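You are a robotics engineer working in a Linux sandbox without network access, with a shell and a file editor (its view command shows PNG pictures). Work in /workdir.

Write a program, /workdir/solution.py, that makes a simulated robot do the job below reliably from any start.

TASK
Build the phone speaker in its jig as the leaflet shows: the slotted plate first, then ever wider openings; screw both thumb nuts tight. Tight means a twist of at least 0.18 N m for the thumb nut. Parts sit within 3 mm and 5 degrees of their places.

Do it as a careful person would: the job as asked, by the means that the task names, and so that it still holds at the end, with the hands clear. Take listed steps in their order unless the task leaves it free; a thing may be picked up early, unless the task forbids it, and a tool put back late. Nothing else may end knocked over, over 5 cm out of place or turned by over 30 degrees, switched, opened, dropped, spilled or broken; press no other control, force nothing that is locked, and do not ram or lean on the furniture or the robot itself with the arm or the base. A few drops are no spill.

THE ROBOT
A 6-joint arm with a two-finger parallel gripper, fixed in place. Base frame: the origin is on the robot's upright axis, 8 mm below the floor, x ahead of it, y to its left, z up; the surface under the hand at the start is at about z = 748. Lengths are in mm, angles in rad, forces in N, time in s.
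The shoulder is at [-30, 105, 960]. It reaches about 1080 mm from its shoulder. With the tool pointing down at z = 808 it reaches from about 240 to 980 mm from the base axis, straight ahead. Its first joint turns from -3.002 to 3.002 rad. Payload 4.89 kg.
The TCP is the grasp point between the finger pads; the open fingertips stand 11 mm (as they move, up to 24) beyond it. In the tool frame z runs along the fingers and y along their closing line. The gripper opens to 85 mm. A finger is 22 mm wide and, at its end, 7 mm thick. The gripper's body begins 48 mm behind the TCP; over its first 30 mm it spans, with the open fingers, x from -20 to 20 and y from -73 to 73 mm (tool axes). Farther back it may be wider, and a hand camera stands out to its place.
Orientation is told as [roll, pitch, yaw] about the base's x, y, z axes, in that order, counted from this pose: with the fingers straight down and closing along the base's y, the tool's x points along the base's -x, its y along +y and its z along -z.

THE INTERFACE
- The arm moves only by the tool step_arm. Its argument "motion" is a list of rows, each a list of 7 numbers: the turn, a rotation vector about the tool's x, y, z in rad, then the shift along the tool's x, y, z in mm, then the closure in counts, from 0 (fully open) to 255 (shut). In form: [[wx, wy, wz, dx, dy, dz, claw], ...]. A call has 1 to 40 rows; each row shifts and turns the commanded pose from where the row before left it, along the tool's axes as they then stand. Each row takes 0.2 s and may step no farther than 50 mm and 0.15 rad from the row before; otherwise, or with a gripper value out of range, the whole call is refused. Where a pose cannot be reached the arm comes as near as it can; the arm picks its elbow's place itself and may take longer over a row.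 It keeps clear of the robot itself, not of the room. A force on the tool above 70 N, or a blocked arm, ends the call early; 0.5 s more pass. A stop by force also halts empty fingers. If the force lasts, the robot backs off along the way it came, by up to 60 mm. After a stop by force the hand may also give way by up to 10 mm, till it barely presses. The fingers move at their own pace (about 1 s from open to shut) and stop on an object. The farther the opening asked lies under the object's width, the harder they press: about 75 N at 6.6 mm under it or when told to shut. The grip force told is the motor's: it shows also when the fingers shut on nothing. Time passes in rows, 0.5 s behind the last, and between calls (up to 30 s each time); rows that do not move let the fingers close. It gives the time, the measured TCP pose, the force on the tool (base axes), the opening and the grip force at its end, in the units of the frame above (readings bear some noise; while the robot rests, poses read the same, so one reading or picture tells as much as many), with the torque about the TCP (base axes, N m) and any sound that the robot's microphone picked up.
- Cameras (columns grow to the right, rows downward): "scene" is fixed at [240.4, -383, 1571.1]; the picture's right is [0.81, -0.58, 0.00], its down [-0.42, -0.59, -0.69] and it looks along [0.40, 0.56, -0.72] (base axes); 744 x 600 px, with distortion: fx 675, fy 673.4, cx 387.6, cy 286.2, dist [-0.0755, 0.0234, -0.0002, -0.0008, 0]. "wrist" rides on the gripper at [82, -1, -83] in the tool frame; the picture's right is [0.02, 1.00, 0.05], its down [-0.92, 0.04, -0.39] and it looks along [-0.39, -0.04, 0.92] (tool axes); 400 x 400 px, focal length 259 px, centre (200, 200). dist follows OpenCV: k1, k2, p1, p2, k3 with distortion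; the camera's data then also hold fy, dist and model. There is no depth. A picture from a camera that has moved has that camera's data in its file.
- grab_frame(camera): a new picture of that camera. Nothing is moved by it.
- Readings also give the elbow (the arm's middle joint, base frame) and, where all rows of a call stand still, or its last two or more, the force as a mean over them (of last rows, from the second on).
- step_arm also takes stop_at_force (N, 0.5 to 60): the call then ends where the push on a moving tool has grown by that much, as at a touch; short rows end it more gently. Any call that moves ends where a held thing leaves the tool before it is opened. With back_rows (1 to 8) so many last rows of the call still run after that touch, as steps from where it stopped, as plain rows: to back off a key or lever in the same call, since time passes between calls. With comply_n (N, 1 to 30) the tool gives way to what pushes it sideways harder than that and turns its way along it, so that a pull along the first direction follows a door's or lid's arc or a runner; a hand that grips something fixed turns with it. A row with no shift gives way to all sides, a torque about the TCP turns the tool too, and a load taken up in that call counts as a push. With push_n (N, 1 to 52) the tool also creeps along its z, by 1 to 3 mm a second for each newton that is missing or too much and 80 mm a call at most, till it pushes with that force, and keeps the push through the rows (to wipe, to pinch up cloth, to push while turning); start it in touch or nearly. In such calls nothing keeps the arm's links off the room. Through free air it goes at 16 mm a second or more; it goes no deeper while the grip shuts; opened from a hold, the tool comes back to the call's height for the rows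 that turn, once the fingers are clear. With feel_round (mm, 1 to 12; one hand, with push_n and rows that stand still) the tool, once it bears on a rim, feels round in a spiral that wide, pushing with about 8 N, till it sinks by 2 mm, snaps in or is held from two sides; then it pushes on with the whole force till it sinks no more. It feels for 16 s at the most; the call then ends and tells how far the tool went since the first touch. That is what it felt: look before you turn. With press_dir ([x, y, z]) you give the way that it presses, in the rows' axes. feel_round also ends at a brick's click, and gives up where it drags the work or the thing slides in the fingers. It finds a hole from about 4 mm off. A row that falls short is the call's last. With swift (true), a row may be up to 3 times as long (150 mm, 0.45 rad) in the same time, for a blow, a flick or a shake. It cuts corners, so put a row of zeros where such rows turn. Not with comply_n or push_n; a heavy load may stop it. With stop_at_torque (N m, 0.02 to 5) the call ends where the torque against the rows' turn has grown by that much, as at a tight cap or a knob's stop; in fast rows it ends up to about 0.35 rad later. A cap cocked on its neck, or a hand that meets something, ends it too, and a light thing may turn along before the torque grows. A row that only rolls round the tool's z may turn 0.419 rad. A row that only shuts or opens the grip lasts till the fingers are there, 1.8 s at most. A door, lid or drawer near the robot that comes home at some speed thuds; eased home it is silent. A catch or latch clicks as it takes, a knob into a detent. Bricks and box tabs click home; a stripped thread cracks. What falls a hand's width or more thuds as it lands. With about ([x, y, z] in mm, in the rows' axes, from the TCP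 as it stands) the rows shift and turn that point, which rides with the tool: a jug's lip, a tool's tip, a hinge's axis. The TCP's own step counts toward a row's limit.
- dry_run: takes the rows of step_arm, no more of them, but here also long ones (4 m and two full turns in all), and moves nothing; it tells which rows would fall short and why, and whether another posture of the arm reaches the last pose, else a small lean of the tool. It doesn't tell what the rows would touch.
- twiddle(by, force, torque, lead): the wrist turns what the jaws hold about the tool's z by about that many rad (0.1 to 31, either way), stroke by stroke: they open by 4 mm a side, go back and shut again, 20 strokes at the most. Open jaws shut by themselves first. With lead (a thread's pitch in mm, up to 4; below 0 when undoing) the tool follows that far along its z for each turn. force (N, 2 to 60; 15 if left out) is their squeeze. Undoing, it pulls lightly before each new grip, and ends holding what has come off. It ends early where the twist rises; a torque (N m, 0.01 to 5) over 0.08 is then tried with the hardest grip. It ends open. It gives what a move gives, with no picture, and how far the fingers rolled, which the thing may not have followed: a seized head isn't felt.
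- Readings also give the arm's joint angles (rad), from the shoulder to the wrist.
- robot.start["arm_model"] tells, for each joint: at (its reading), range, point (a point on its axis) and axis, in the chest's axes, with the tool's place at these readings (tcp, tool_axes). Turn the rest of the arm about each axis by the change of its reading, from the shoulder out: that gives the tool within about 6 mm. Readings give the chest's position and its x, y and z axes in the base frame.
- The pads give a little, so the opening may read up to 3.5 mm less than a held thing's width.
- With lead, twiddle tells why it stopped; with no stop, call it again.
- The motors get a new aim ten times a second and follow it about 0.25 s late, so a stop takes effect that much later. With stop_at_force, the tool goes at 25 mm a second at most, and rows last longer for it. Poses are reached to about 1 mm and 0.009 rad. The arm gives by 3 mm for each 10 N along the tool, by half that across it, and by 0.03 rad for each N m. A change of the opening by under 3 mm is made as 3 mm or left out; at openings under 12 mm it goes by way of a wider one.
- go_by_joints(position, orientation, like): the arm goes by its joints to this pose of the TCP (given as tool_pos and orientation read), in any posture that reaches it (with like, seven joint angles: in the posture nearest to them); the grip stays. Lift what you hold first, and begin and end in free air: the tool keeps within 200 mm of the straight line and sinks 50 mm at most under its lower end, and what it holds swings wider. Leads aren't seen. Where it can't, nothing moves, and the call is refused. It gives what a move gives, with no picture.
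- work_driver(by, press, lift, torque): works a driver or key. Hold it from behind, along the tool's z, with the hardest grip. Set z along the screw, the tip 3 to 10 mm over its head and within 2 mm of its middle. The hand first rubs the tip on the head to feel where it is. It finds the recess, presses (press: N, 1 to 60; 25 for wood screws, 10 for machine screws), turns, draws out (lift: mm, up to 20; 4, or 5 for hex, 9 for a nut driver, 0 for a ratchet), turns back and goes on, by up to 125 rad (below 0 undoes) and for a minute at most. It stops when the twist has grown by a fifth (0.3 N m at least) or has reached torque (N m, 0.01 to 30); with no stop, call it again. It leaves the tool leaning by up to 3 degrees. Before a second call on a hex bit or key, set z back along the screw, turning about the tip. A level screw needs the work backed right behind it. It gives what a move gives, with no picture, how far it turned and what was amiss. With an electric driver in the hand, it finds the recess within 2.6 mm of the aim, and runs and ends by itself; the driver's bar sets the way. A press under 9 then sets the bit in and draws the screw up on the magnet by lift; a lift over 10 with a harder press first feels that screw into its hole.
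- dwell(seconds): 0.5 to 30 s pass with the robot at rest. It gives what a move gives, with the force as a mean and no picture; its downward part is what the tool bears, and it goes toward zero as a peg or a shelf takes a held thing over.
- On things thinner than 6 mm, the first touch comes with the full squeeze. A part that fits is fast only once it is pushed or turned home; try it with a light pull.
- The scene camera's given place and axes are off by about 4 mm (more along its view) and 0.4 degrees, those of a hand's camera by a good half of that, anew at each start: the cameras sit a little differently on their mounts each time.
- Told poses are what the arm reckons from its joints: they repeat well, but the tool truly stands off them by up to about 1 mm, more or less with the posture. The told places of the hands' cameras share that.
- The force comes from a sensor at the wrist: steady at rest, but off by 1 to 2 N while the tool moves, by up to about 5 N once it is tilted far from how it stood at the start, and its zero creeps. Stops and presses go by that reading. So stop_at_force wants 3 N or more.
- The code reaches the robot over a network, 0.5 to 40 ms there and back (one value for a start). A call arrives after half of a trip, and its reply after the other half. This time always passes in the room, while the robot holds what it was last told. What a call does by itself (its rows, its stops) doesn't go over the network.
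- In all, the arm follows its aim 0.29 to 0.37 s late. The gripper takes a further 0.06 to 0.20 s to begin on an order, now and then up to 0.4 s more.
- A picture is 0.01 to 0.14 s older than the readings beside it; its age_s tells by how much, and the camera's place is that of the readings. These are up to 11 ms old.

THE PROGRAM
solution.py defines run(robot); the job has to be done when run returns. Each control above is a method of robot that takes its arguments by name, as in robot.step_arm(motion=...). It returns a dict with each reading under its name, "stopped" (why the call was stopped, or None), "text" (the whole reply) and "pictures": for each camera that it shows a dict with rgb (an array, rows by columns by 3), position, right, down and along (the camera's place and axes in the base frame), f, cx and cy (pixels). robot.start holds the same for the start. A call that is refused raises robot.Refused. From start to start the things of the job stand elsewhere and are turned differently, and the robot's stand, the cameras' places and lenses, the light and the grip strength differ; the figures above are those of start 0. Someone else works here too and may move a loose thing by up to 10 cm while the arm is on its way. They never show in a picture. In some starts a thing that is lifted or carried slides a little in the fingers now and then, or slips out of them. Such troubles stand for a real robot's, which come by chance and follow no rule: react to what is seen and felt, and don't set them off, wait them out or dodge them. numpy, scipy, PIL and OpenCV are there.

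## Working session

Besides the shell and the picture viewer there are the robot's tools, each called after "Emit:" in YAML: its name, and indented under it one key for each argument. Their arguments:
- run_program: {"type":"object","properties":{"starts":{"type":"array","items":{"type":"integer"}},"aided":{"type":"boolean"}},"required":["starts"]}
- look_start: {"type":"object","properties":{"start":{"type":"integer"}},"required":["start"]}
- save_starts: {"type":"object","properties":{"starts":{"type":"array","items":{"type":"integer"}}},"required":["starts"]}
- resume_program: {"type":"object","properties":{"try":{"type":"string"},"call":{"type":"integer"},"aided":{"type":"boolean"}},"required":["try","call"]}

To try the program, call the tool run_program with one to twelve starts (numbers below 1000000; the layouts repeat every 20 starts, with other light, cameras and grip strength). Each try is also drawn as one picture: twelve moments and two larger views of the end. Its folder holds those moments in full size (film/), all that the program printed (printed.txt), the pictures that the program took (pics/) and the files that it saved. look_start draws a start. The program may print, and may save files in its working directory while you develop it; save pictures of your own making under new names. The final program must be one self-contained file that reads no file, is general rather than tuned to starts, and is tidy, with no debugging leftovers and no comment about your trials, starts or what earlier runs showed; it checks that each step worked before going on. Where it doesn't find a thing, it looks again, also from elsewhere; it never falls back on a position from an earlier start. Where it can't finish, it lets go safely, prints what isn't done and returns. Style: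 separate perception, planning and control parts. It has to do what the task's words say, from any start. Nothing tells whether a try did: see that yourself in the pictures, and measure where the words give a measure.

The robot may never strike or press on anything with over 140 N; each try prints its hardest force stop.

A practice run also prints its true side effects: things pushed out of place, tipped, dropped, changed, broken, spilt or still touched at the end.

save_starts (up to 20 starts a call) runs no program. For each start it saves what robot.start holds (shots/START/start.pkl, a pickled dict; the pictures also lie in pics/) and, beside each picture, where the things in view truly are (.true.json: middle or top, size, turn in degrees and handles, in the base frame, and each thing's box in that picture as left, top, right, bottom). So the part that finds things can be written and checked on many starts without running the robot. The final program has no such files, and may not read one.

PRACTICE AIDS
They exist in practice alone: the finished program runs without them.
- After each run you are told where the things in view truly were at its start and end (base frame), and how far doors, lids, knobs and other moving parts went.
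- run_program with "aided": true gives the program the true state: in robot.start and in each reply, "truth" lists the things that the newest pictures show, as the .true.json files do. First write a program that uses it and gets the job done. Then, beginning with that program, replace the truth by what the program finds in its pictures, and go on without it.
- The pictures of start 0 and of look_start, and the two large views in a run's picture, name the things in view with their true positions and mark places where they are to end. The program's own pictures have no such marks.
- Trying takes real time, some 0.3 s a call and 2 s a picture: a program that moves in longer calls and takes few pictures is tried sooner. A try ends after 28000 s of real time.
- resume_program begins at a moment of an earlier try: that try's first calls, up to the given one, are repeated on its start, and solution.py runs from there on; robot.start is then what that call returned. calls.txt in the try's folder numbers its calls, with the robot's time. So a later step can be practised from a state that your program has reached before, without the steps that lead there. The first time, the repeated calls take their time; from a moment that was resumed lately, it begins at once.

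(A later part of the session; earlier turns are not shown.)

View /workdir/dev/a.png

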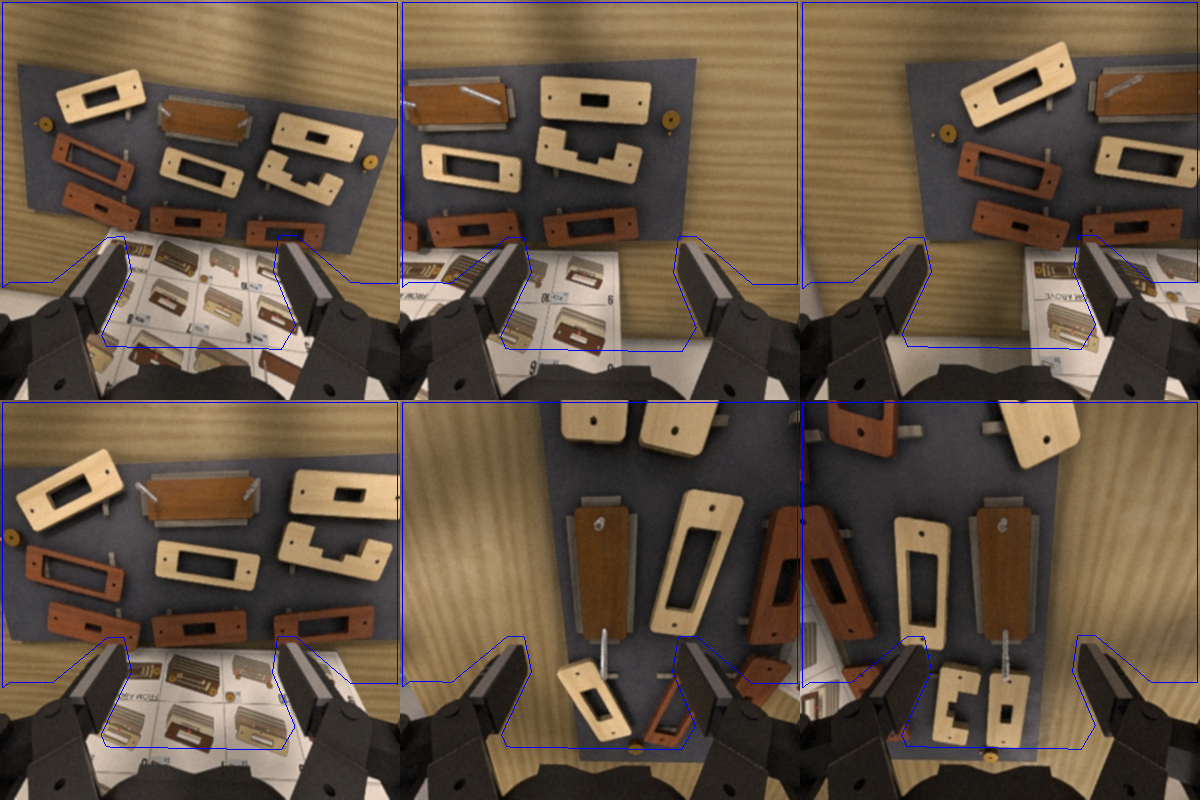

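```bash
cd /workdir && ls && wc -l src/*.py && cat src/a_head.py src/b_models.py
```

```text
bak
build.sh
dev
pics
runs
shots
solution.py
src
start0
   90 src/a_head.py
  165 src/b_models.py
  501 src/c_percept.py
  346 src/d_plan.py
  132 src/e_arm.py
  526 src/f_task.py
 1760 total
"""Builds the phone speaker in its jig: slotted plate, seven horn plates, two thumb nuts.

Lengths are in mm, angles in rad and forces in N. The file has four parts:
models (the kit and the gripper), perception, planning and control.
"""
from collections import Counter
from contextlib import suppress
from dataclasses import dataclass, field, replace
from functools import lru_cache, partial
from itertools import combinations, product
from operator import attrgetter

import cv2
import numpy as np
from scipy import fft, ndimage, optimize, special
from scipy.spatial.transform import Rotation

# ======================================================================================
# Models
# ======================================================================================

UP = np.array([0.0, 0.0, 1.0])
FINGERS_DOWN = np.diag([-1.0, 1.0, -1.0])


def rotation(vector):
    return Rotation.from_rotvec(np.asarray(vector, float)).as_matrix()


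def rotation_vector(matrix):
    return Rotation.from_matrix(matrix).as_rotvec()


def unit(vectors):
    return vectors / np.maximum(np.linalg.norm(vectors, axis=-1, keepdims=True), 1e-9)


def wrap(angle, period=2 * np.pi):
    return (angle + period / 2) % period - period / 2


def distance(a, b):
    return np.linalg.norm(a.p - b.p)


@dataclass(frozen=True)
class Pose:
    """A frame: its axes as the columns of R and its origin p."""
    R: np.ndarray = field(default_factory=lambda: np.eye(3))
    p: np.ndarray = field(default_factory=lambda: np.zeros(3))

    @staticmethod
    def level(p, yaw):
        return Pose(rotation(yaw * UP), np.array(p, float))

    def __matmul__(self, other):
        return Pose(self.R @ other.R, self.R @ other.p + self.p)

    def inverse(self):
        return Pose(self.R.T, -self.R.T @ self.p)

    def apply(self, points):
        return np.asarray(points, float) @ self.R.T + self.p

    def local(self, points):
        return (np.asarray(points, float) - self.p) @ self.R

    def shifted(self, x=0.0, y=0.0, z=0.0):
        """Moved along its own axes."""
        return Pose(self.R, self.apply([x, y, z]))

    def raised(self, height):
        return Pose(self.R, self.p + height * UP)

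    def at_height(self, z):
        return self.raised(z - self.p[2])

    def turned(self, angle):
        """Turned about its own z."""
        return Pose(self.R @ rotation(angle * UP), self.p)

    @property
    def yaw(self):
        return float(np.arctan2(self.R[1, 0], self.R[0, 0]))

    @property
    def tilt(self):
        return float(np.arccos(min(1.0, abs(self.R[2, 2]))))


# The kit's drawing. Each kit is larger or smaller by one factor, which is measured.
PLATE_LENGTH, PLATE_WIDTH, CORNER_RADIUS = 160.0, 55.9, 6.4
STUD_OFFSET, STUD_HEIGHT, STUD_RADIUS, STUD_END_RADIUS, HOLE_RADIUS = 66.9, 82.3, 3.0, 2.05, 3.25
NUT_RADIUS, NUT_HEIGHT, NUT_BORE_RADIUS, KNOB_HEIGHT, COLLAR_RADIUS, THREAD_PITCH = 12.7, 14.0, 3.3, 10.5, 8.0, 1.0
NOTCH = [(40.9, 28.0), (40.9, 0.0), (17.7, 0.0), (17.7, -11.9)]
BOARD_END, BOARD_FRONT, BOARD_REAR, BOARD_THICKNESS, RISER_HEIGHT = 365.0, -55.0, 235.0, 20.0, 7.1
USUAL_SCALE = 0.965
SIDES = {1: "right", -1: "left"}


def polygon_edge(corners, spacing=2.5):
    """Rows of (x, y, nx, ny) along a line that has the material on its left."""
    rows = []
    for start, end in zip(np.array(corners[:-1], float), np.array(corners[1:], float)):
        length = np.linalg.norm(end - start)
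        along = (end - start) / length
        for way in np.linspace(1.5, length - 1.5, max(2, round(length / spacing))):
            rows.append([*(start + way * along), along[1], -along[0]])
    return np.array(rows)


def arc_edge(centre, radius, angles):
    normals = np.stack([np.cos(angles), np.sin(angles)], axis=1)
    return np.hstack([np.array(centre) + radius * normals, normals])


def circle_edge(centre, radius, count):
    return arc_edge(centre, radius, np.arange(count) * 2 * np.pi / count)


def rounded_edge(length, width, radius):
    a, b = length / 2, width / 2
    half = np.vstack([
        polygon_edge([(a, radius - b), (a, b - radius)]),
        arc_edge((a - radius, b - radius), radius, np.radians([25, 65])),
        polygon_edge([(a - radius, b), (radius - a, b)]),
        arc_edge((radius - a, b - radius), radius, np.radians([115, 155]))])
    return np.vstack([half, -half])


def hollow(edge):
    return edge * [1, 1, -1, -1]


class Shape:
    """A part as it is seen from above, with the middle of its top at the origin.

    `face` has points that show its colour, `blocks` covers its material with rectangles (x0, y0, x1, y1),
    `walls` tells how far the walls go down from the outer and the inner edge, and `down` is the direction
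    in the part that has to point down when it is put on.
    """
    OUTER, INNER, HOLES = range(3)

    def __init__(self, name, thickness, face, blocks, outer, inner=(), holes=(), walls=None, outer_level=0.0, down=-UP):
        edges = [np.reshape(edge, (-1, 4)) for edge in (outer, inner, holes)]
        rows = np.vstack(edges)
        self.name, self.thickness, self.down = name, thickness, np.array(down)
        self.face = np.pad(np.array(face, float), ((0, 0), (0, 1)))
        self.blocks = [((x0, y0, -thickness), (x1, y1, 0.0)) for x0, y0, x1, y1 in blocks]
        self.section = np.repeat(np.arange(3), [len(edge) for edge in edges])
        self.points = np.column_stack([rows[:, :2], outer_level * (self.section == self.OUTER)])
        self.normals = np.pad(rows[:, 2:], ((0, 0), (0, 1)))
        self.walls = np.choose(self.section, [*(walls or (thickness, thickness)), 0.0])


def plate_shapes():
    """The speaker's back, a plate whose opening is not known yet, and the plates in the leaflet's order."""
    a, b = PLATE_LENGTH / 2, PLATE_WIDTH / 2
    outer = rounded_edge(PLATE_LENGTH, PLATE_WIDTH, CORNER_RADIUS)
    holes = hollow(np.vstack([circle_edge((x, 0), HOLE_RADIUS, 12) for x in (-STUD_OFFSET, STUD_OFFSET)]))
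    face = list(product((-74, -67, -60, 60, 67, 74), (-20, -15, -10, 10, 15, 20)))
    yield Shape("speaker back", 12.0, face, [(-a, -b, a, b)], outer)
    yield Shape("plate", 9.0, face, [(-a, -b, a, b)], outer, holes=holes)

    (wide, _), _, (narrow, step), (_, bottom) = NOTCH
    blocks = [(-a, -b, a, bottom), (-a, -b, -narrow, step), (narrow, -b, a, step), (-a, -b, -wide, b), (wide, -b, a, b)]
    notch = polygon_edge(NOTCH + [(-x, y) for x, y in reversed(NOTCH)])
    cut_away = (abs(outer[:, 0]) < wide + 1) & (outer[:, 1] > 0)
    yield Shape("slotted plate", 12.0, face, blocks, outer[~cut_away], notch, holes)

    for rank in range(7):
        x, y = 15.5 + 6.465 * rank, 7.35 + 2.11 * rank
        blocks = [(-a, -b, a, -y), (-a, y, a, b), (-a, -b, -x, b), (x, -b, a, b)]
        yield Shape(f"horn plate {rank + 1}", 9.0, face, blocks, outer, hollow(rounded_edge(2 * x, 2 * y, 3.0)), holes)


def nut_shapes():
    """The thumb nut, a knob with a collar: collar down, collar up, collar toward +x, and tilted with either face up."""
    r, half = NUT_RADIUS, KNOB_HEIGHT / 2
    knob, collar = circle_edge((0, 0), r, 40), circle_edge((0, 0), COLLAR_RADIUS, 24)
    bore = hollow(circle_edge((0, 0), NUT_BORE_RADIUS, 20))
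    face, blocks = collar[::2, :2], [(-0.7 * r, -0.7 * r, 0.7 * r, 0.7 * r)]
    step = NUT_HEIGHT - KNOB_HEIGHT
    return [Shape("thumb nut", NUT_HEIGHT, face, blocks, knob, holes=bore, walls=(KNOB_HEIGHT, 0)),
            Shape("upturned thumb nut", NUT_HEIGHT, 0.7 * face, blocks, knob, collar, bore,
                  walls=(KNOB_HEIGHT, step), outer_level=-step, down=UP),
            Shape("thumb nut on its side", 2 * r, 0.5 * face, [(-half, -r, half + step, r)],
                  rounded_edge(KNOB_HEIGHT, 2 * r, 1.0), down=(1, 0, 0)),
            Shape("tilted thumb nut", NUT_HEIGHT, face, blocks, knob)]


BACK, BLANK, *PLATES = plate_shapes()
SLOTTED = PLATES[0]
NUT, UPTURNED, ON_SIDE, TILTED = NUTS = nut_shapes()


@dataclass(frozen=True)
class Part:
    """A shape at a pose (that of its top face); support is the share of its edges that were seen there."""
    shape: Shape
    pose: Pose
    scale: float
    support: float = 0.0

    def place(self, points):
        return self.pose.apply(self.scale * np.asarray(points, float))

    @property
    def thickness(self):
        return self.scale * self.shape.thickness

    @property
    def middle(self):
        return self.pose.apply(-self.thickness / 2 * UP)


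# The arm, with a little of its reach and of its last joint's range kept in reserve.
SHOULDER = np.array([60.0, 0.0, 960.0])
ARM_OFFSET, ARM_REACH, WRIST_LINK, TOOL_LENGTH, WRIST_LIMIT = 135.0, 795.0, 100.0, 242.0, 2.85

# The gripper, in the tool frame.
FULL_OPENING, FINGER_WIDTH, FINGER_THICKNESS = 85.0, 22.0, 7.0
CAMERA_PLACE = np.array([80.0, 0.0, -83.0])


def fingertip_reach(opening):
    """How far the fingertips stand beyond the TCP: they swing forward on their links as they close."""
    return np.sqrt(57.0 ** 2 - (opening / 2 - 5.0) ** 2) - 32.0


def gripper_blocks(opening):
    """Corner points of convex blocks that enclose the fingers, their links and the gripper's body."""
    inner, tip = opening / 2, fingertip_reach(opening)
    finger = [(x, y, z) for x in (-12, 12)
              for y, z in ((inner, tip + 1), (inner + 9, tip + 1), (inner, tip - 42), (inner + 20, tip - 42))]
    links = [(x, y, z) for x in (-18, 18) for y, z in ((inner + 2, tip - 38), (inner + 28, tip - 38), (8, -66), (75, -66))]
    body = [(x, y, z) for x in (-20, 20) for y in (-45, 45) for z in (-51, -66)]
    return [np.array(block) * [1, side, 1] for block in (finger, links) for side in (-1, 1)] + [np.array(body)]


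@lru_cache
def gripper_points(opening):
    """Points spread over the fingers, their links, the gripper's body, the wrist and its camera."""
    inner, tip = opening / 2, fingertip_reach(opening)
    heights = np.arange(0.0, 100.0, 5.0)
    outer = inner + np.interp(heights, [0, 10, 38, 60], [FINGER_THICKNESS, FINGER_THICKNESS + 1, 17, 31])
    half_widths = np.interp(heights, [38, 60], [FINGER_WIDTH / 2, 20])
    hand = [(x, side * y, tip - height) for height, edge, half_width in zip(heights, outer, half_widths)
            for x in np.linspace(-half_width, half_width, 5)
            for y in np.linspace(inner if height < 70 else 0, edge, 3) for side in (-1, 1)]
    wrist = [(x, y, z) for x, y, _, _ in circle_edge((0, 0), 45.0, 12) for z in (-100, -190, -280)]
    camera = CAMERA_PLACE + list(product(range(-20, 21, 10), range(-20, 21, 10), (11, -17)))
    return np.array([*hand, *wrist, *camera])
```

```bash
cd /workdir && cat src/c_percept.py
```

```text
# ======================================================================================
# Perception
# ======================================================================================

SURE, LIKELY = 0.72, 0.55
GAMMA = 2.2
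LEVEL = (0.0, 0.0, 0.0, 1e9, 1e9, 0.0)
SLIDING = (0.0, 0.0, 1e9, 1e9, 1e9, 1e9)
support = attrgetter("support")


class View:
    """A picture with its camera. For the wrist camera, the pixels that show the gripper are masked."""

    def __init__(self, picture, tool=None, opening=FULL_OPENING, correction=Pose()):
        axes = np.stack([picture[name] for name in ("right", "down", "along")], axis=1)
        self.told = Pose(rotation(rotation_vector(axes)), np.array(picture["position"], float))
        self.camera = self.told @ correction
        self.tool = tool
        self.focal = np.array([picture["f"], picture.get("fy") or picture["f"]])
        self.centre = np.array([picture["cx"], picture["cy"]]) - 0.5
        self.distortion = picture.get("dist")
        self.image = cv2.GaussianBlur(np.asarray(picture["rgb"], np.float32) ** GAMMA, (0, 0), 0.6) ** (1 / GAMMA)
        self.clear = np.zeros(self.image.shape[:2], np.uint8)
        self.clear[2:-2, 2:-2] = 1
        if tool is not None:
            for block in gripper_blocks(opening):
                corners = self.project(tool.apply(block)).round().astype(np.int32)
                cv2.fillConvexPoly(self.clear, cv2.convexHull(corners), 0)

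    def project(self, points):
        local = self.camera.local(points)
        xy = np.clip(local[..., :2] / np.maximum(local[..., 2:], 1e-3), -5, 5)
        if self.distortion is not None:
            k1, k2, p1, p2, k3 = self.distortion
            x, y = xy[..., 0], xy[..., 1]
            r2 = x * x + y * y
            radial = 1 + r2 * (k1 + r2 * (k2 + r2 * k3))
            bent = np.stack([x * radial + 2 * p1 * x * y + p2 * (r2 + 2 * x * x),
                             y * radial + p1 * (r2 + 2 * y * y) + 2 * p2 * x * y], axis=-1)
            xy = np.where(r2[..., None] < 1.0, bent, xy)
        return xy * self.focal + self.centre

    def cast(self, points, height):
        """Where the lines of sight through these points meet a level plane."""
        sight = points - self.camera.p
        return self.camera.p + sight * (height - self.camera.p[2]) / sight[..., 2:]

    def shows(self, pixels):
        index = np.clip(pixels.round().astype(int), 0, np.array(self.clear.shape[::-1]) - 1)
        return self.clear[index[..., 1], index[..., 0]] > 0

    def colours(self, pixels):
        grid = np.asarray(pixels, np.float32).reshape(-1, pixels.shape[-2], 2)
        values = cv2.remap(self.image, grid, None, cv2.INTER_CUBIC, borderMode=cv2.BORDER_REPLICATE)
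        return np.maximum(values, 0).reshape(*pixels.shape[:-1], 3)


def colour_distance(colours, reference):
    """Difference of colours in which hue counts for more than shade, and a nearly empty channel for little."""
    colours, reference = (np.maximum(each, 0.25 * each.max(axis=-1, keepdims=True)) for each in (colours, reference))
    ratio = np.log((colours + 8.0) / (reference + 8.0))
    shade = ratio.mean(axis=-1)
    return np.hypot(shade, 2.0 * np.linalg.norm(ratio - shade[..., None], axis=-1))


def level_grid(centre, radius, cell):
    x, y = np.meshgrid(*[np.arange(-radius, radius, cell)] * 2)
    return np.stack([x, y, np.zeros_like(x)], axis=-1) + centre


def peaks(scores, window, count):
    """The indices of the highest local maxima."""
    index = np.argwhere((scores == ndimage.maximum_filter(scores, window)) & (scores > 0.2))
    return index[np.argsort(-scores[tuple(index.T)])[:count]]


class EdgeMap:
    """The edges of a view, laid onto a level plane, for finding parts whose place is unknown."""

    def __init__(self, view, centre, radius, cell=1.5):
        self.cell = cell
        self.places = level_grid(centre, radius, cell)
        pixels = view.project(self.places)
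        seen = ndimage.binary_erosion(view.shows(pixels), iterations=2)
        smooth = cv2.GaussianBlur(np.log(view.colours(pixels) + 20.0), (0, 0), 0.7)
        gradient = (cv2.Sobel(smooth, cv2.CV_32F, 1, 0) + 1j * cv2.Sobel(smooth, cv2.CV_32F, 0, 1)) / 8
        doubled = (gradient ** 2).sum(axis=-1)
        directions = (doubled / (abs(doubled) + 0.08 ** 2) * seen).astype(np.complex64)
        self.spectrum = fft.fft2(directions, [fft.next_fast_len(n + int(PLATE_LENGTH / 2 / cell)) for n in seen.shape])

    def scores(self, points, normals):
        """For each place, how well the edges agree with an outline that is centred there."""
        cells = np.round(points / self.cell).astype(int)
        template = np.zeros_like(self.spectrum)
        np.add.at(template, (cells[:, 1], cells[:, 0]), (normals[:, 0] + 1j * normals[:, 1]) ** 2)
        scores = fft.ifft2(self.spectrum * fft.fft2(template).conj()).real / len(points)
        return scores[:len(self.places), :len(self.places)]

    def outlines(self, shape, scale, count, yaws=np.radians(np.arange(0, 180, 2.0))):
        """The level poses at which the shape's edges fit best."""
        turns = [rotation(yaw * UP).T for yaw in yaws]
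        scores = np.array([self.scores(scale * shape.points @ turn, shape.normals @ turn) for turn in turns])
        return [Pose.level(self.places[row, column], yaws[scores[:, row, column].argmax()])
                for row, column in peaks(scores.max(axis=0), 15, count)]


@dataclass
class EdgeMatch:
    """For the edge points of a part that a view shows: where the picture has them, and how clearly."""
    index: np.ndarray
    pixels: np.ndarray
    normals: np.ndarray
    offset: np.ndarray
    weight: np.ndarray


def slopes(profiles):
    return np.linalg.norm(np.roll(profiles, -1, 1) - np.roll(profiles, 1, 1), axis=-1)


def nearest_crests(values, columns):
    """For each row, the place of the crest next to the given column, to a fraction of a column."""
    rows, last = np.arange(len(values)), values.shape[1] - 3
    for _ in range(2):
        columns = np.clip(columns - 1 + np.argmax([values[rows, columns + k] for k in (-1, 0, 1)], axis=0), 2, last)
    before, top, after = (values[rows, columns + k] for k in (-2, 0, 2))
    return columns + np.clip((after - before) / np.maximum(2 * top - before - after, 1e-6), -1, 1)


def match_edges(view, part, reach):
    """Looks across each edge, up to `reach` mm either way, for the place where the face's colour ends.

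    A wall in view may have the face's shade, so its lower edge is accepted in place of its upper one.
    The exact place is taken in linear light, where blur does not shift it toward the darker side.
    """
    points = part.place(part.shape.points)
    outward = part.shape.normals @ part.pose.R.T
    pixels = view.project(points)
    index = np.nonzero(view.shows(pixels))[0]
    face = view.project(part.place(part.shape.face))
    face = face[view.shows(face)]
    if len(index) < 12 or len(face) < 4:
        return None
    points, outward, pixels = points[index], outward[index], pixels[index]
    tangents = unit(view.project(points + 0.2 * np.cross(part.pose.R[:, 2], outward)) - pixels)
    normals = tangents[:, ::-1] * [1, -1]
    normals *= np.sign(((view.project(points + 0.2 * outward) - pixels) * normals).sum(axis=1))[:, None]

    sight = view.camera.p - points
    spread = np.clip(reach * view.focal[0] / np.linalg.norm(sight, axis=1), 1.5, 30.0)
    wall = ((view.project(points - part.scale * part.shape.walls[index, None] * part.pose.R[:, 2]) - pixels) * normals).sum(axis=1)
    wall *= (wall > 2.0) & (wall < 40.0)
    steps = np.arange(-2 * np.ceil(spread.max()) - 6, 2 * np.ceil((spread + wall).max()) + 7) / 2
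    profile = view.colours(pixels[:, None] + steps[None, :, None] * normals[:, None])
    colour = np.median(view.colours(face), axis=0)
    slope = slopes(profile) / (np.linalg.norm(colour) + 20)
    likeness = 1 / (1 + (colour_distance(np.roll(profile, 4, 1), colour) / 0.35) ** 2)
    clarity = slope ** 2 / (slope ** 2 + 0.08 ** 2) * likeness
    beyond = np.where(steps > 0.65 * wall[:, None], wall[:, None], 0.0)
    remoteness = abs(steps - beyond) / spread[:, None]
    crests = (slope >= np.roll(slope, 1, 1)) & (slope > np.roll(slope, -1, 1)) & (remoteness <= 1)
    score = clarity * crests * (1 - 0.4 * remoteness ** 2) * np.where(beyond > 0, 0.5, 1.0)
    rows, best = np.arange(len(index)), np.clip(score.argmax(axis=1), 2, len(steps) - 3)
    offset = steps[0] + nearest_crests(slopes(profile ** GAMMA), best) / 2 - beyond[rows, best]
    weight = np.where(score[rows, best] > 0, clarity[rows, best], 0.0)
    return EdgeMatch(index, pixels + offset[:, None] * normals, normals, offset, weight)


def edge_equations(view, part, match, tolerance):
    """Residuals in pixels, robust weights, and the derivatives by the part's pose, its scale and the camera's pose."""
    points = part.place(part.shape.points[match.index])
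    local = view.camera.local(points)
    residual = ((view.project(points) - match.pixels) * match.normals).sum(axis=1)
    across = match.normals * view.focal / local[:, 2:]
    by_local = np.column_stack([across, -(across * local[:, :2]).sum(axis=1) / local[:, 2]])
    by_point = by_local @ view.camera.R.T
    arm = points - part.pose.p
    by_pose = np.hstack([by_point, np.cross(arm, by_point)])
    by_scale = (by_point * arm).sum(axis=1) / part.scale
    by_camera = -np.hstack([by_local, np.cross(local, by_local)])
    outward = part.shape.normals[match.index] @ part.pose.R.T
    wall_in_view = (outward * (view.camera.p - points)).sum(axis=1) > 0
    soft = np.maximum(0.35, tolerance * view.focal[0] / local[:, 2])
    weight = match.weight * np.where(wall_in_view, 0.5, 1.0) / (1 + (residual / soft) ** 2) ** 2
    return residual, weight, by_pose, by_scale, by_camera


def nudged(pose, step):
    return Pose(rotation(step[3:6]) @ pose.R, pose.p + step[:3])


def edge_support(views, part):
    """The share of the part's edges in view that the pictures bear out, with each kind of edge counting alike."""
    found, shown = np.zeros(3), np.zeros(3)
    for view in views:
        match = match_edges(view, part, 0.8)
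        if match is not None:
            limit = max(0.9, 0.55 * view.focal[0] / np.linalg.norm(view.camera.p - part.pose.p))
            section = part.shape.section[match.index]
            found += np.bincount(section, (abs(match.offset) < limit) & (match.weight > 0.15), 3)
            shown += np.bincount(section, minlength=3)
    needed = 0.5 * np.bincount(part.shape.section, minlength=3)
    return float(np.average(found / np.maximum(np.maximum(shown, needed), 1), weights=(needed > 0) * [2, 2, 1]))


def fit_part(views, part, reaches=(6.0, 4.0, 2.0, 1.0, 0.8), stiffness=(0.0, 0.0, 0.0, 20.0, 20.0, 0.0)):
    """Pulls the part onto the edges in the views; `stiffness` holds it to its first pose, axis by axis."""
    start, prior = part.pose, np.diag(np.array(stiffness) + [1e-3, 1e-3, 1e-3, 1.0, 1.0, 1.0])
    for reach in reaches:
        matches = [(view, match_edges(view, part, reach)) for view in views]
        for tolerance in (reach, reach / 2, reach / 3, reach / 4):
            drift = np.concatenate([part.pose.p - start.p, rotation_vector(part.pose.R @ start.R.T)])
            normal, pull = prior.copy(), prior @ drift
            for view, match in matches:
                if match is not None:
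                    residual, weight, by_pose, _, _ = edge_equations(view, part, match, tolerance)
                    normal += (by_pose.T * weight) @ by_pose
                    pull += (by_pose.T * weight) @ residual
            part = replace(part, pose=nudged(part.pose, -np.linalg.solve(normal, pull)))
    return replace(part, support=edge_support(views, part))


def calibrate(views, parts, correction):
    """Fits all parts to all wrist views at once, along with the kit's scale and the camera's seat on its bracket.

    The unknowns are, in this order: the camera's correction, the scale, a widening of all faces by blur,
    each part's pose, and for each view how far the arm truly stood off its told place.
    """
    first_view = 8 + 6 * len(parts)
    sigma = np.concatenate([[2.5] * 3, [0.006] * 3, [1.0, 0.3], ([100.0] * 3 + [1.0] * 3) * len(parts),
                            [0.25] * (3 * len(views))])
    prior = (0.6 / sigma) ** 2
    blur, stand_off = 0.0, np.zeros((len(views), 3))
    for reach in (7.0, 5.0, 3.0, 2.0, 1.0, 0.8):
        matches = [(v, k, match_edges(view, part, reach)) for v, view in enumerate(views)
                   for k, part in enumerate(parts) if unit(view.camera.p - part.pose.p)[2] > 0.6]
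        for tolerance in (reach, reach / 2, reach / 4):
            state = np.concatenate([correction.p, rotation_vector(correction.R), [0.0, blur],
                                    np.zeros(6 * len(parts)), stand_off.ravel()])
            normal, pull = np.diag(prior), prior * state
            for v, k, match in matches:
                if match is None:
                    continue
                widened = replace(match, pixels=match.pixels - blur * match.normals)
                residual, weight, by_pose, by_scale, by_camera = edge_equations(views[v], parts[k], widened, tolerance)
                rows = np.column_stack([by_camera, by_scale, np.ones(len(weight)), by_pose, -by_pose[:, :3]])
                at = np.r_[0:8, 8 + 6 * k:14 + 6 * k, first_view + 3 * v:first_view + 3 * v + 3]
                normal[np.ix_(at, at)] += (rows.T * weight) @ rows
                pull[at] += (rows.T * weight) @ residual
            step = -np.linalg.solve(normal, pull)
            correction = correction @ Pose(rotation(step[3:6]), step[:3])
            blur += step[7]
            stand_off += step[first_view:].reshape(-1, 3)
            parts = [replace(part, pose=nudged(part.pose, step[8 + 6 * k:]), scale=part.scale + step[6])
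                     for k, part in enumerate(parts)]
            for view, shift in zip(views, stand_off):
                view.camera = Pose(p=shift.copy()) @ view.told @ correction
    return correction, [replace(part, support=edge_support(views, part)) for part in parts]


def identify_plate(views, pose, scale):
    """The plate that fits best at about this pose."""
    outline = fit_part(views, Part(BLANK, pose, scale), (6.0, 4.0, 2.0, 1.0))
    guesses = [Part(shape, outline.pose, scale) for shape in PLATES] + [Part(SLOTTED, outline.pose.turned(np.pi), scale)]
    guesses.sort(key=lambda guess: -edge_support(views, guess))
    return max((fit_part(views, guess, (2.0, 1.0, 0.8)) for guess in guesses[:2]), key=support)


def level_poses(view, centre, radius, scale):
    """Poses around a place at which the view may show a plate lying flat."""
    return EdgeMap(view, centre, radius).outlines(BLANK, scale, 13)


def leaning_poses(view, centre, radius, scale):
    """Poses around a place at which the view may show a plate leaning on something."""
    edges = EdgeMap(view, centre, radius, cell=2.5)
    stances = [Pose(rotation([0, pitch, 0]) @ rotation([roll, 0, 0]), height * UP) for pitch, roll, height in product(
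        (0.0, 0.3, -0.3, 0.55, -0.55, 0.75, -0.75), (0.0, 0.5, -0.5, 0.8, -0.8), (-5, 20, 45, 70, 90))
        if height + BOARD_THICKNESS > 40 * abs(pitch)]
    turns = [Pose.level(centre, yaw) for yaw in np.radians(np.arange(0, 180, 3.0))]
    rim, outward = scale * BLANK.points[BLANK.section == Shape.OUTER], BLANK.normals[BLANK.section == Shape.OUTER]

    def silhouette(pose):
        wall_in_view = (outward * (pose.local(view.camera.p) - rim)).sum(axis=1, keepdims=True) > 0
        edge = rim - wall_in_view * scale * BLANK.thickness * UP
        points, ahead = (view.cast(pose.apply(edge + step * np.cross(UP, outward)), centre[2]) for step in (0, 1))
        return points - view.cast(pose.p, centre[2]), unit(np.cross(ahead - points, UP))

    scores, choices = [], []
    for turn in turns:
        by_stance = np.array([edges.scores(*silhouette(turn @ stance)) for stance in stances])
        scores.append(by_stance.max(axis=0))
        choices.append(by_stance.argmax(axis=0))
    for k, row, column in peaks(np.array(scores), 5, 60):
        pose = turns[k] @ stances[choices[k][row, column]]
        shift = edges.places[row, column] - view.cast(pose.p, centre[2])
        sight = view.camera.local(view.cast(pose.apply(rim), centre[2]) + shift)
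        _, vectors, places, _ = cv2.solvePnPGeneric(rim, sight[:, :2] / sight[:, 2:], np.eye(3), None, flags=cv2.SOLVEPNP_IPPE)
        for vector, place in zip(vectors, places):
            if np.isfinite(vector).all():
                yield view.camera @ Pose(rotation(vector.ravel()), place.ravel())


def find_plates(view, poses, scale):
    """The plates that a view shows at about these poses: of each shape and at each place, the one that fits best."""
    found = []
    for plate in sorted((identify_plate([view], pose, scale) for pose in poses), key=support, reverse=True):
        if plate.support > SURE and all(other.shape is not plate.shape and distance(other.pose, plate.pose) > 30
                                        for other in found):
            found.append(plate)
    return found


def refit_part(views, part):
    """Fits a part anew; as long as that turns out poorly, also from starts that are tilted and slid."""
    best = fit_part(views, part)
    for slide, roll, pitch in product((0, -9, 9), (0.0, 0.3, -0.3), (0.0, 0.12, -0.12, 0.3, -0.3)):
        if best.support < SURE:
            start = part.pose @ Pose(rotation([roll, pitch, 0]), np.array([slide, 0.0, 0.0]))
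            best = max(best, fit_part(views, replace(part, pose=start)), key=support)
    return best


def yellowness(colours):
    red, green, blue = np.moveaxis(colours + 8.0, -1, 0)
    return np.log(np.minimum(red, green) / blue)


def brass_spots(view, centre, radius):
    """Places around `centre` where a patch of a nut's size is yellower than its surroundings, the clearest first."""
    places = level_grid(centre, radius + 30.0, 2.0)
    pixels = view.project(places)
    yellow = yellowness(view.colours(pixels))
    ring = np.hypot(*np.mgrid[-15:16, -15:16]).round() == 15
    lead = ndimage.median_filter(yellow, 7) - ndimage.percentile_filter(yellow, 85, footprint=ring)
    lead = cv2.GaussianBlur(lead * ndimage.binary_erosion(view.shows(pixels), iterations=5), (0, 0), 1.5)
    return [places[row + 15, column + 15] for row, column in peaks(lead[15:-15, 15:-15], 15, 6)]


class BrassPatch:
    """The lines of sight around a brass spot, each with how surely it meets brass."""

    def __init__(self, view, spot):
        self.camera, self.sight = view.camera.p, unit(spot - view.camera.p)
        axes = np.linalg.svd(self.sight[None])[2][1:]
        self.across = circle_edge((0, 0), 1.0, 32)[:, :2] @ axes
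        offsets = level_grid(np.zeros(3), 32.0, 1.3)[..., :2].reshape(-1, 2)
        radii = np.linalg.norm(offsets, axis=1)
        pixels = view.project(spot + offsets @ axes)
        yellow = yellowness(view.colours(pixels))
        brass, ground = np.median(yellow[radii < 7]), np.percentile(yellow[radii > 27], 85)
        used = view.shows(pixels) & (radii < 32)
        self.rays = unit(spot + offsets[used] @ axes - self.camera)
        self.brass = special.expit(16 * ((yellow[used] - ground) / max(brass - ground, 0.1) - 0.25))

    def cover(self, middle, axis, scale):
        """How surely each line of sight meets a nut whose knob has this middle and whose collar points along the axis."""
        offsets = (self.camera + (middle - self.camera) @ self.sight * self.rays - middle) @ self.across.T / scale
        along = self.across @ axis
        radial = np.sqrt(np.maximum(1 - along ** 2, 0))
        knob = NUT_RADIUS * radial + KNOB_HEIGHT / 2 * abs(along)
        collar = COLLAR_RADIUS * radial + (NUT_HEIGHT - KNOB_HEIGHT / 2) * np.maximum(along, 0)
        return special.expit(2 * np.maximum((knob - offsets).min(axis=1), (collar - offsets).min(axis=1)))


def fit_tumbled_nut(patches, place, scale):
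    """The nut, lying any way, whose silhouettes match the patches best; support is their overlap."""
    def misfit(state):
        return np.concatenate([*(patch.cover(place + state[:3], unit(state[3:]), scale) - patch.brass for patch in patches),
                               0.02 * state[:3], [np.linalg.norm(state[3:]) - 15.0]])

    sideways = [np.eye(3) - np.outer(patch.sight, patch.sight) for patch in patches]
    shift = np.linalg.solve(sum(sideways) + 1e-3 * np.eye(3), sum(m @ (patch.camera - place) for m, patch in zip(sideways, patches)))
    axes = [unit(np.array([x, y, z])) for x, y, _, _ in circle_edge((0, 0), 1.0, 6) for z in (0.0, -1.5)]
    best = min((optimize.least_squares(misfit, [*shift, *15.0 * axis], max_nfev=25, ftol=1e-3) for axis in axes), key=lambda fit: fit.cost)
    middle, axis = place + best.x[:3], unit(best.x[3:])
    overlap = 1 - 2 * best.cost / sum(patch.brass.sum() for patch in patches)
    level = unit(np.cross(UP + [1e-6, 0, 0], axis))
    if abs(axis[2]) < 0.65:
        return Part(ON_SIDE, Pose(np.column_stack([axis, level, np.cross(axis, level)]), middle).shifted(z=scale * NUT_RADIUS), scale, overlap)
    top = axis * np.sign(axis[2])
    return Part(TILTED, Pose(np.column_stack([np.cross(level, top), level, top]), middle).shifted(z=scale * KNOB_HEIGHT / 2), scale, overlap)


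def fit_flat_nut(views, place, scale, floors):
    """The nut, lying on either face, that fits best at about this place. Its size tells its distance poorly, so each floor is tried."""
    found = []
    for floor, shape in product(floors, (NUT, UPTURNED)):
        start = Pose(p=views[0].cast(place, floor + scale * KNOB_HEIGHT)).at_height(floor + scale * NUT_HEIGHT)
        found.append(fit_part(views, Part(shape, start, scale), (4.0, 2.0, 1.0, 0.8), SLIDING))
    return max(found, key=support)


def find_nuts(views, centre, radius, scale, floors):
    """The thumb nuts that the views show around a place: by their edges if they lie flat, else by their colour."""
    view = views[0]
    spots = brass_spots(view, centre, radius)
    for ring in EdgeMap(view, centre, radius + NUT_RADIUS).outlines(NUT, scale, 8, yaws=[0.0]):
        others = [spot for spot in spots if np.linalg.norm(spot - ring.p) > 15]
        if len(others) < len(spots) or is_brass(face_colour(view, Part(NUT, ring, scale))):
            nut = fit_flat_nut(views, ring.p, scale, floors)
            if nut.support > SURE:
                spots = others
                yield nut
    for spot in spots:
        seen = [[spot], *(brass_spots(other, spot, 40.0) for other in views[1:])]
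        if all(seen):
            nut = fit_tumbled_nut([BrassPatch(view, places[0]) for view, places in zip(views, seen)], spot, scale)
            if nut.support > 0.85:
                flat = fit_flat_nut(views, nut.pose.p, scale, floors)
                yield flat if flat.support > (LIKELY if len(views) > 1 else SURE) else nut


def face_colour(view, part):
    return np.median(view.colours(view.project(part.place(part.shape.face))), axis=0)


def is_brass(colours):
    red, green, blue = np.moveaxis(colours + 4.0, -1, 0)
    return (green > 0.55 * red) & (green < 1.1 * red) & (blue < 0.55 * green)


def throat_brightness(view, top):
    """How bright the horn's throat is against its top plate. An empty throat lies in deep shade."""
    throat = top.place(list(product(range(-18, 19, 2), range(-4, 5, 2), [-45])))
    return float(np.percentile(view.colours(view.project(throat))[:, 0], 88) / face_colour(view, top)[0])


def stud_evidence(view, back):
    """The share of both studs' length along which the picture shows something unlike what lies on either side."""
    shares = []
    for side in (-1, 1):
        axis = back.place([side * STUD_OFFSET, 0, 0]) + back.scale * np.linspace(10, STUD_HEIGHT - 2, 20)[:, None] * UP
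        across = unit(np.cross(UP, view.camera.p - axis[0]))
        lines = axis + np.arange(-3, 3.1, 0.5)[:, None, None] * across
        left, middle, right = (view.colours(view.project(lines + 6.0 * k * across)) for k in (-1, 0, 1))
        unlike = np.minimum(colour_distance(middle, left), colour_distance(middle, right))
        shares.append(((unlike > 0.25) & view.shows(view.project(lines))).mean(axis=1).max())
    return min(shares)


def centred_on_colour(view, part):
    """The part, slid to where its outline best parts the face's colour from other colours; support tells how well."""
    shifts = np.array(list(product(np.arange(-20.0, 20.1, 1.0), np.arange(-10.0, 10.1, 1.0), [0.0])))
    colour = face_colour(view, part)
    inside, outside = (np.minimum(2.0 * colour_distance(view.colours(view.project(
        part.place(shifts[:, None] + part.shape.points + gap * part.shape.normals))), colour), 1.0) for gap in (-3, 3))
    score = (outside - inside).mean(axis=1)
    return replace(part, pose=Pose(part.pose.R, part.place(shifts[score.argmax()])), support=float(score.max()))


def find_back(view, centre, radius, scale):
    """The speaker's back: a plate's outline with two studs standing on it. None if the view doesn't show it."""
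    guesses = [centred_on_colour(view, Part(BACK, pose, scale))
               for pose in EdgeMap(view, centre, radius).outlines(BACK, scale, 50)]
    found = [fit_part([view], guess, (2.5, 1.5, 1.0), LEVEL) for guess in guesses if guess.support > 0.25]
    found = [replace(back, support=back.support * stud_evidence(view, back)) for back in found]
    return max((back for back in found if back.support > 0.4), key=support, default=None)


def contrast(view, points, steps):
    """The squared difference of the log colours at a step before and behind each point."""
    before, behind = (np.log(view.colours(view.project(points + way * steps)) + 8.0) for way in (-1, 1))
    return ((before - behind) ** 2).sum(axis=-1)


def find_stud(view, tip, scale):
    """The middle of a stud's chamfered end near `tip`, seen from above. None if there is none."""
    centres = level_grid(tip, 5.0, 0.1).reshape(-1, 1, 3)
    ring = np.pad(circle_edge((0, 0), 1.0, 32)[:, :2], ((0, 0), (0, 1)))
    score = 0.0
    for radius in (STUD_END_RADIUS, STUD_RADIUS):
        across, along = (contrast(view, centres + scale * radius * ring, 0.3 * way) for way in (ring, np.cross(UP, ring)))
        score += ((across - along) / (across + along + 0.05 ** 2)).mean(axis=1) / 2
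    return centres[score.argmax(), 0] if score.max() > 0.4 else None


def clutter(view, lines):
    """The share of these short lines on which the picture shows something lighter or darker than the ground."""
    shade = np.log(view.colours(view.project(lines)).mean(axis=-1) + 8.0)
    return float((abs(shade - np.median(shade, axis=1, keepdims=True)).max(axis=1) > 0.3).mean())


def size_factor(sightings):
    """How much larger the plates are than was assumed, from (view, plate) pairs that show them from several places."""
    factors = []
    for (view_a, a), (view_b, b) in combinations(sightings, 2):
        baseline = view_b.camera.p - view_a.camera.p
        if a.shape is b.shape and np.linalg.norm(baseline) > 150:
            apparent = baseline + a.pose.p - b.pose.p
            factors.append(baseline @ apparent / (apparent @ apparent))
    return float(np.median(factors)) if factors else 1.0


def resized(view, part, factor):
    """The part that looks the same in this view but is larger, and so farther away, by a factor."""
    position = view.camera.p + factor * (part.pose.p - view.camera.p)
    return replace(part, pose=Pose(part.pose.R, position), scale=factor * part.scale)
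```

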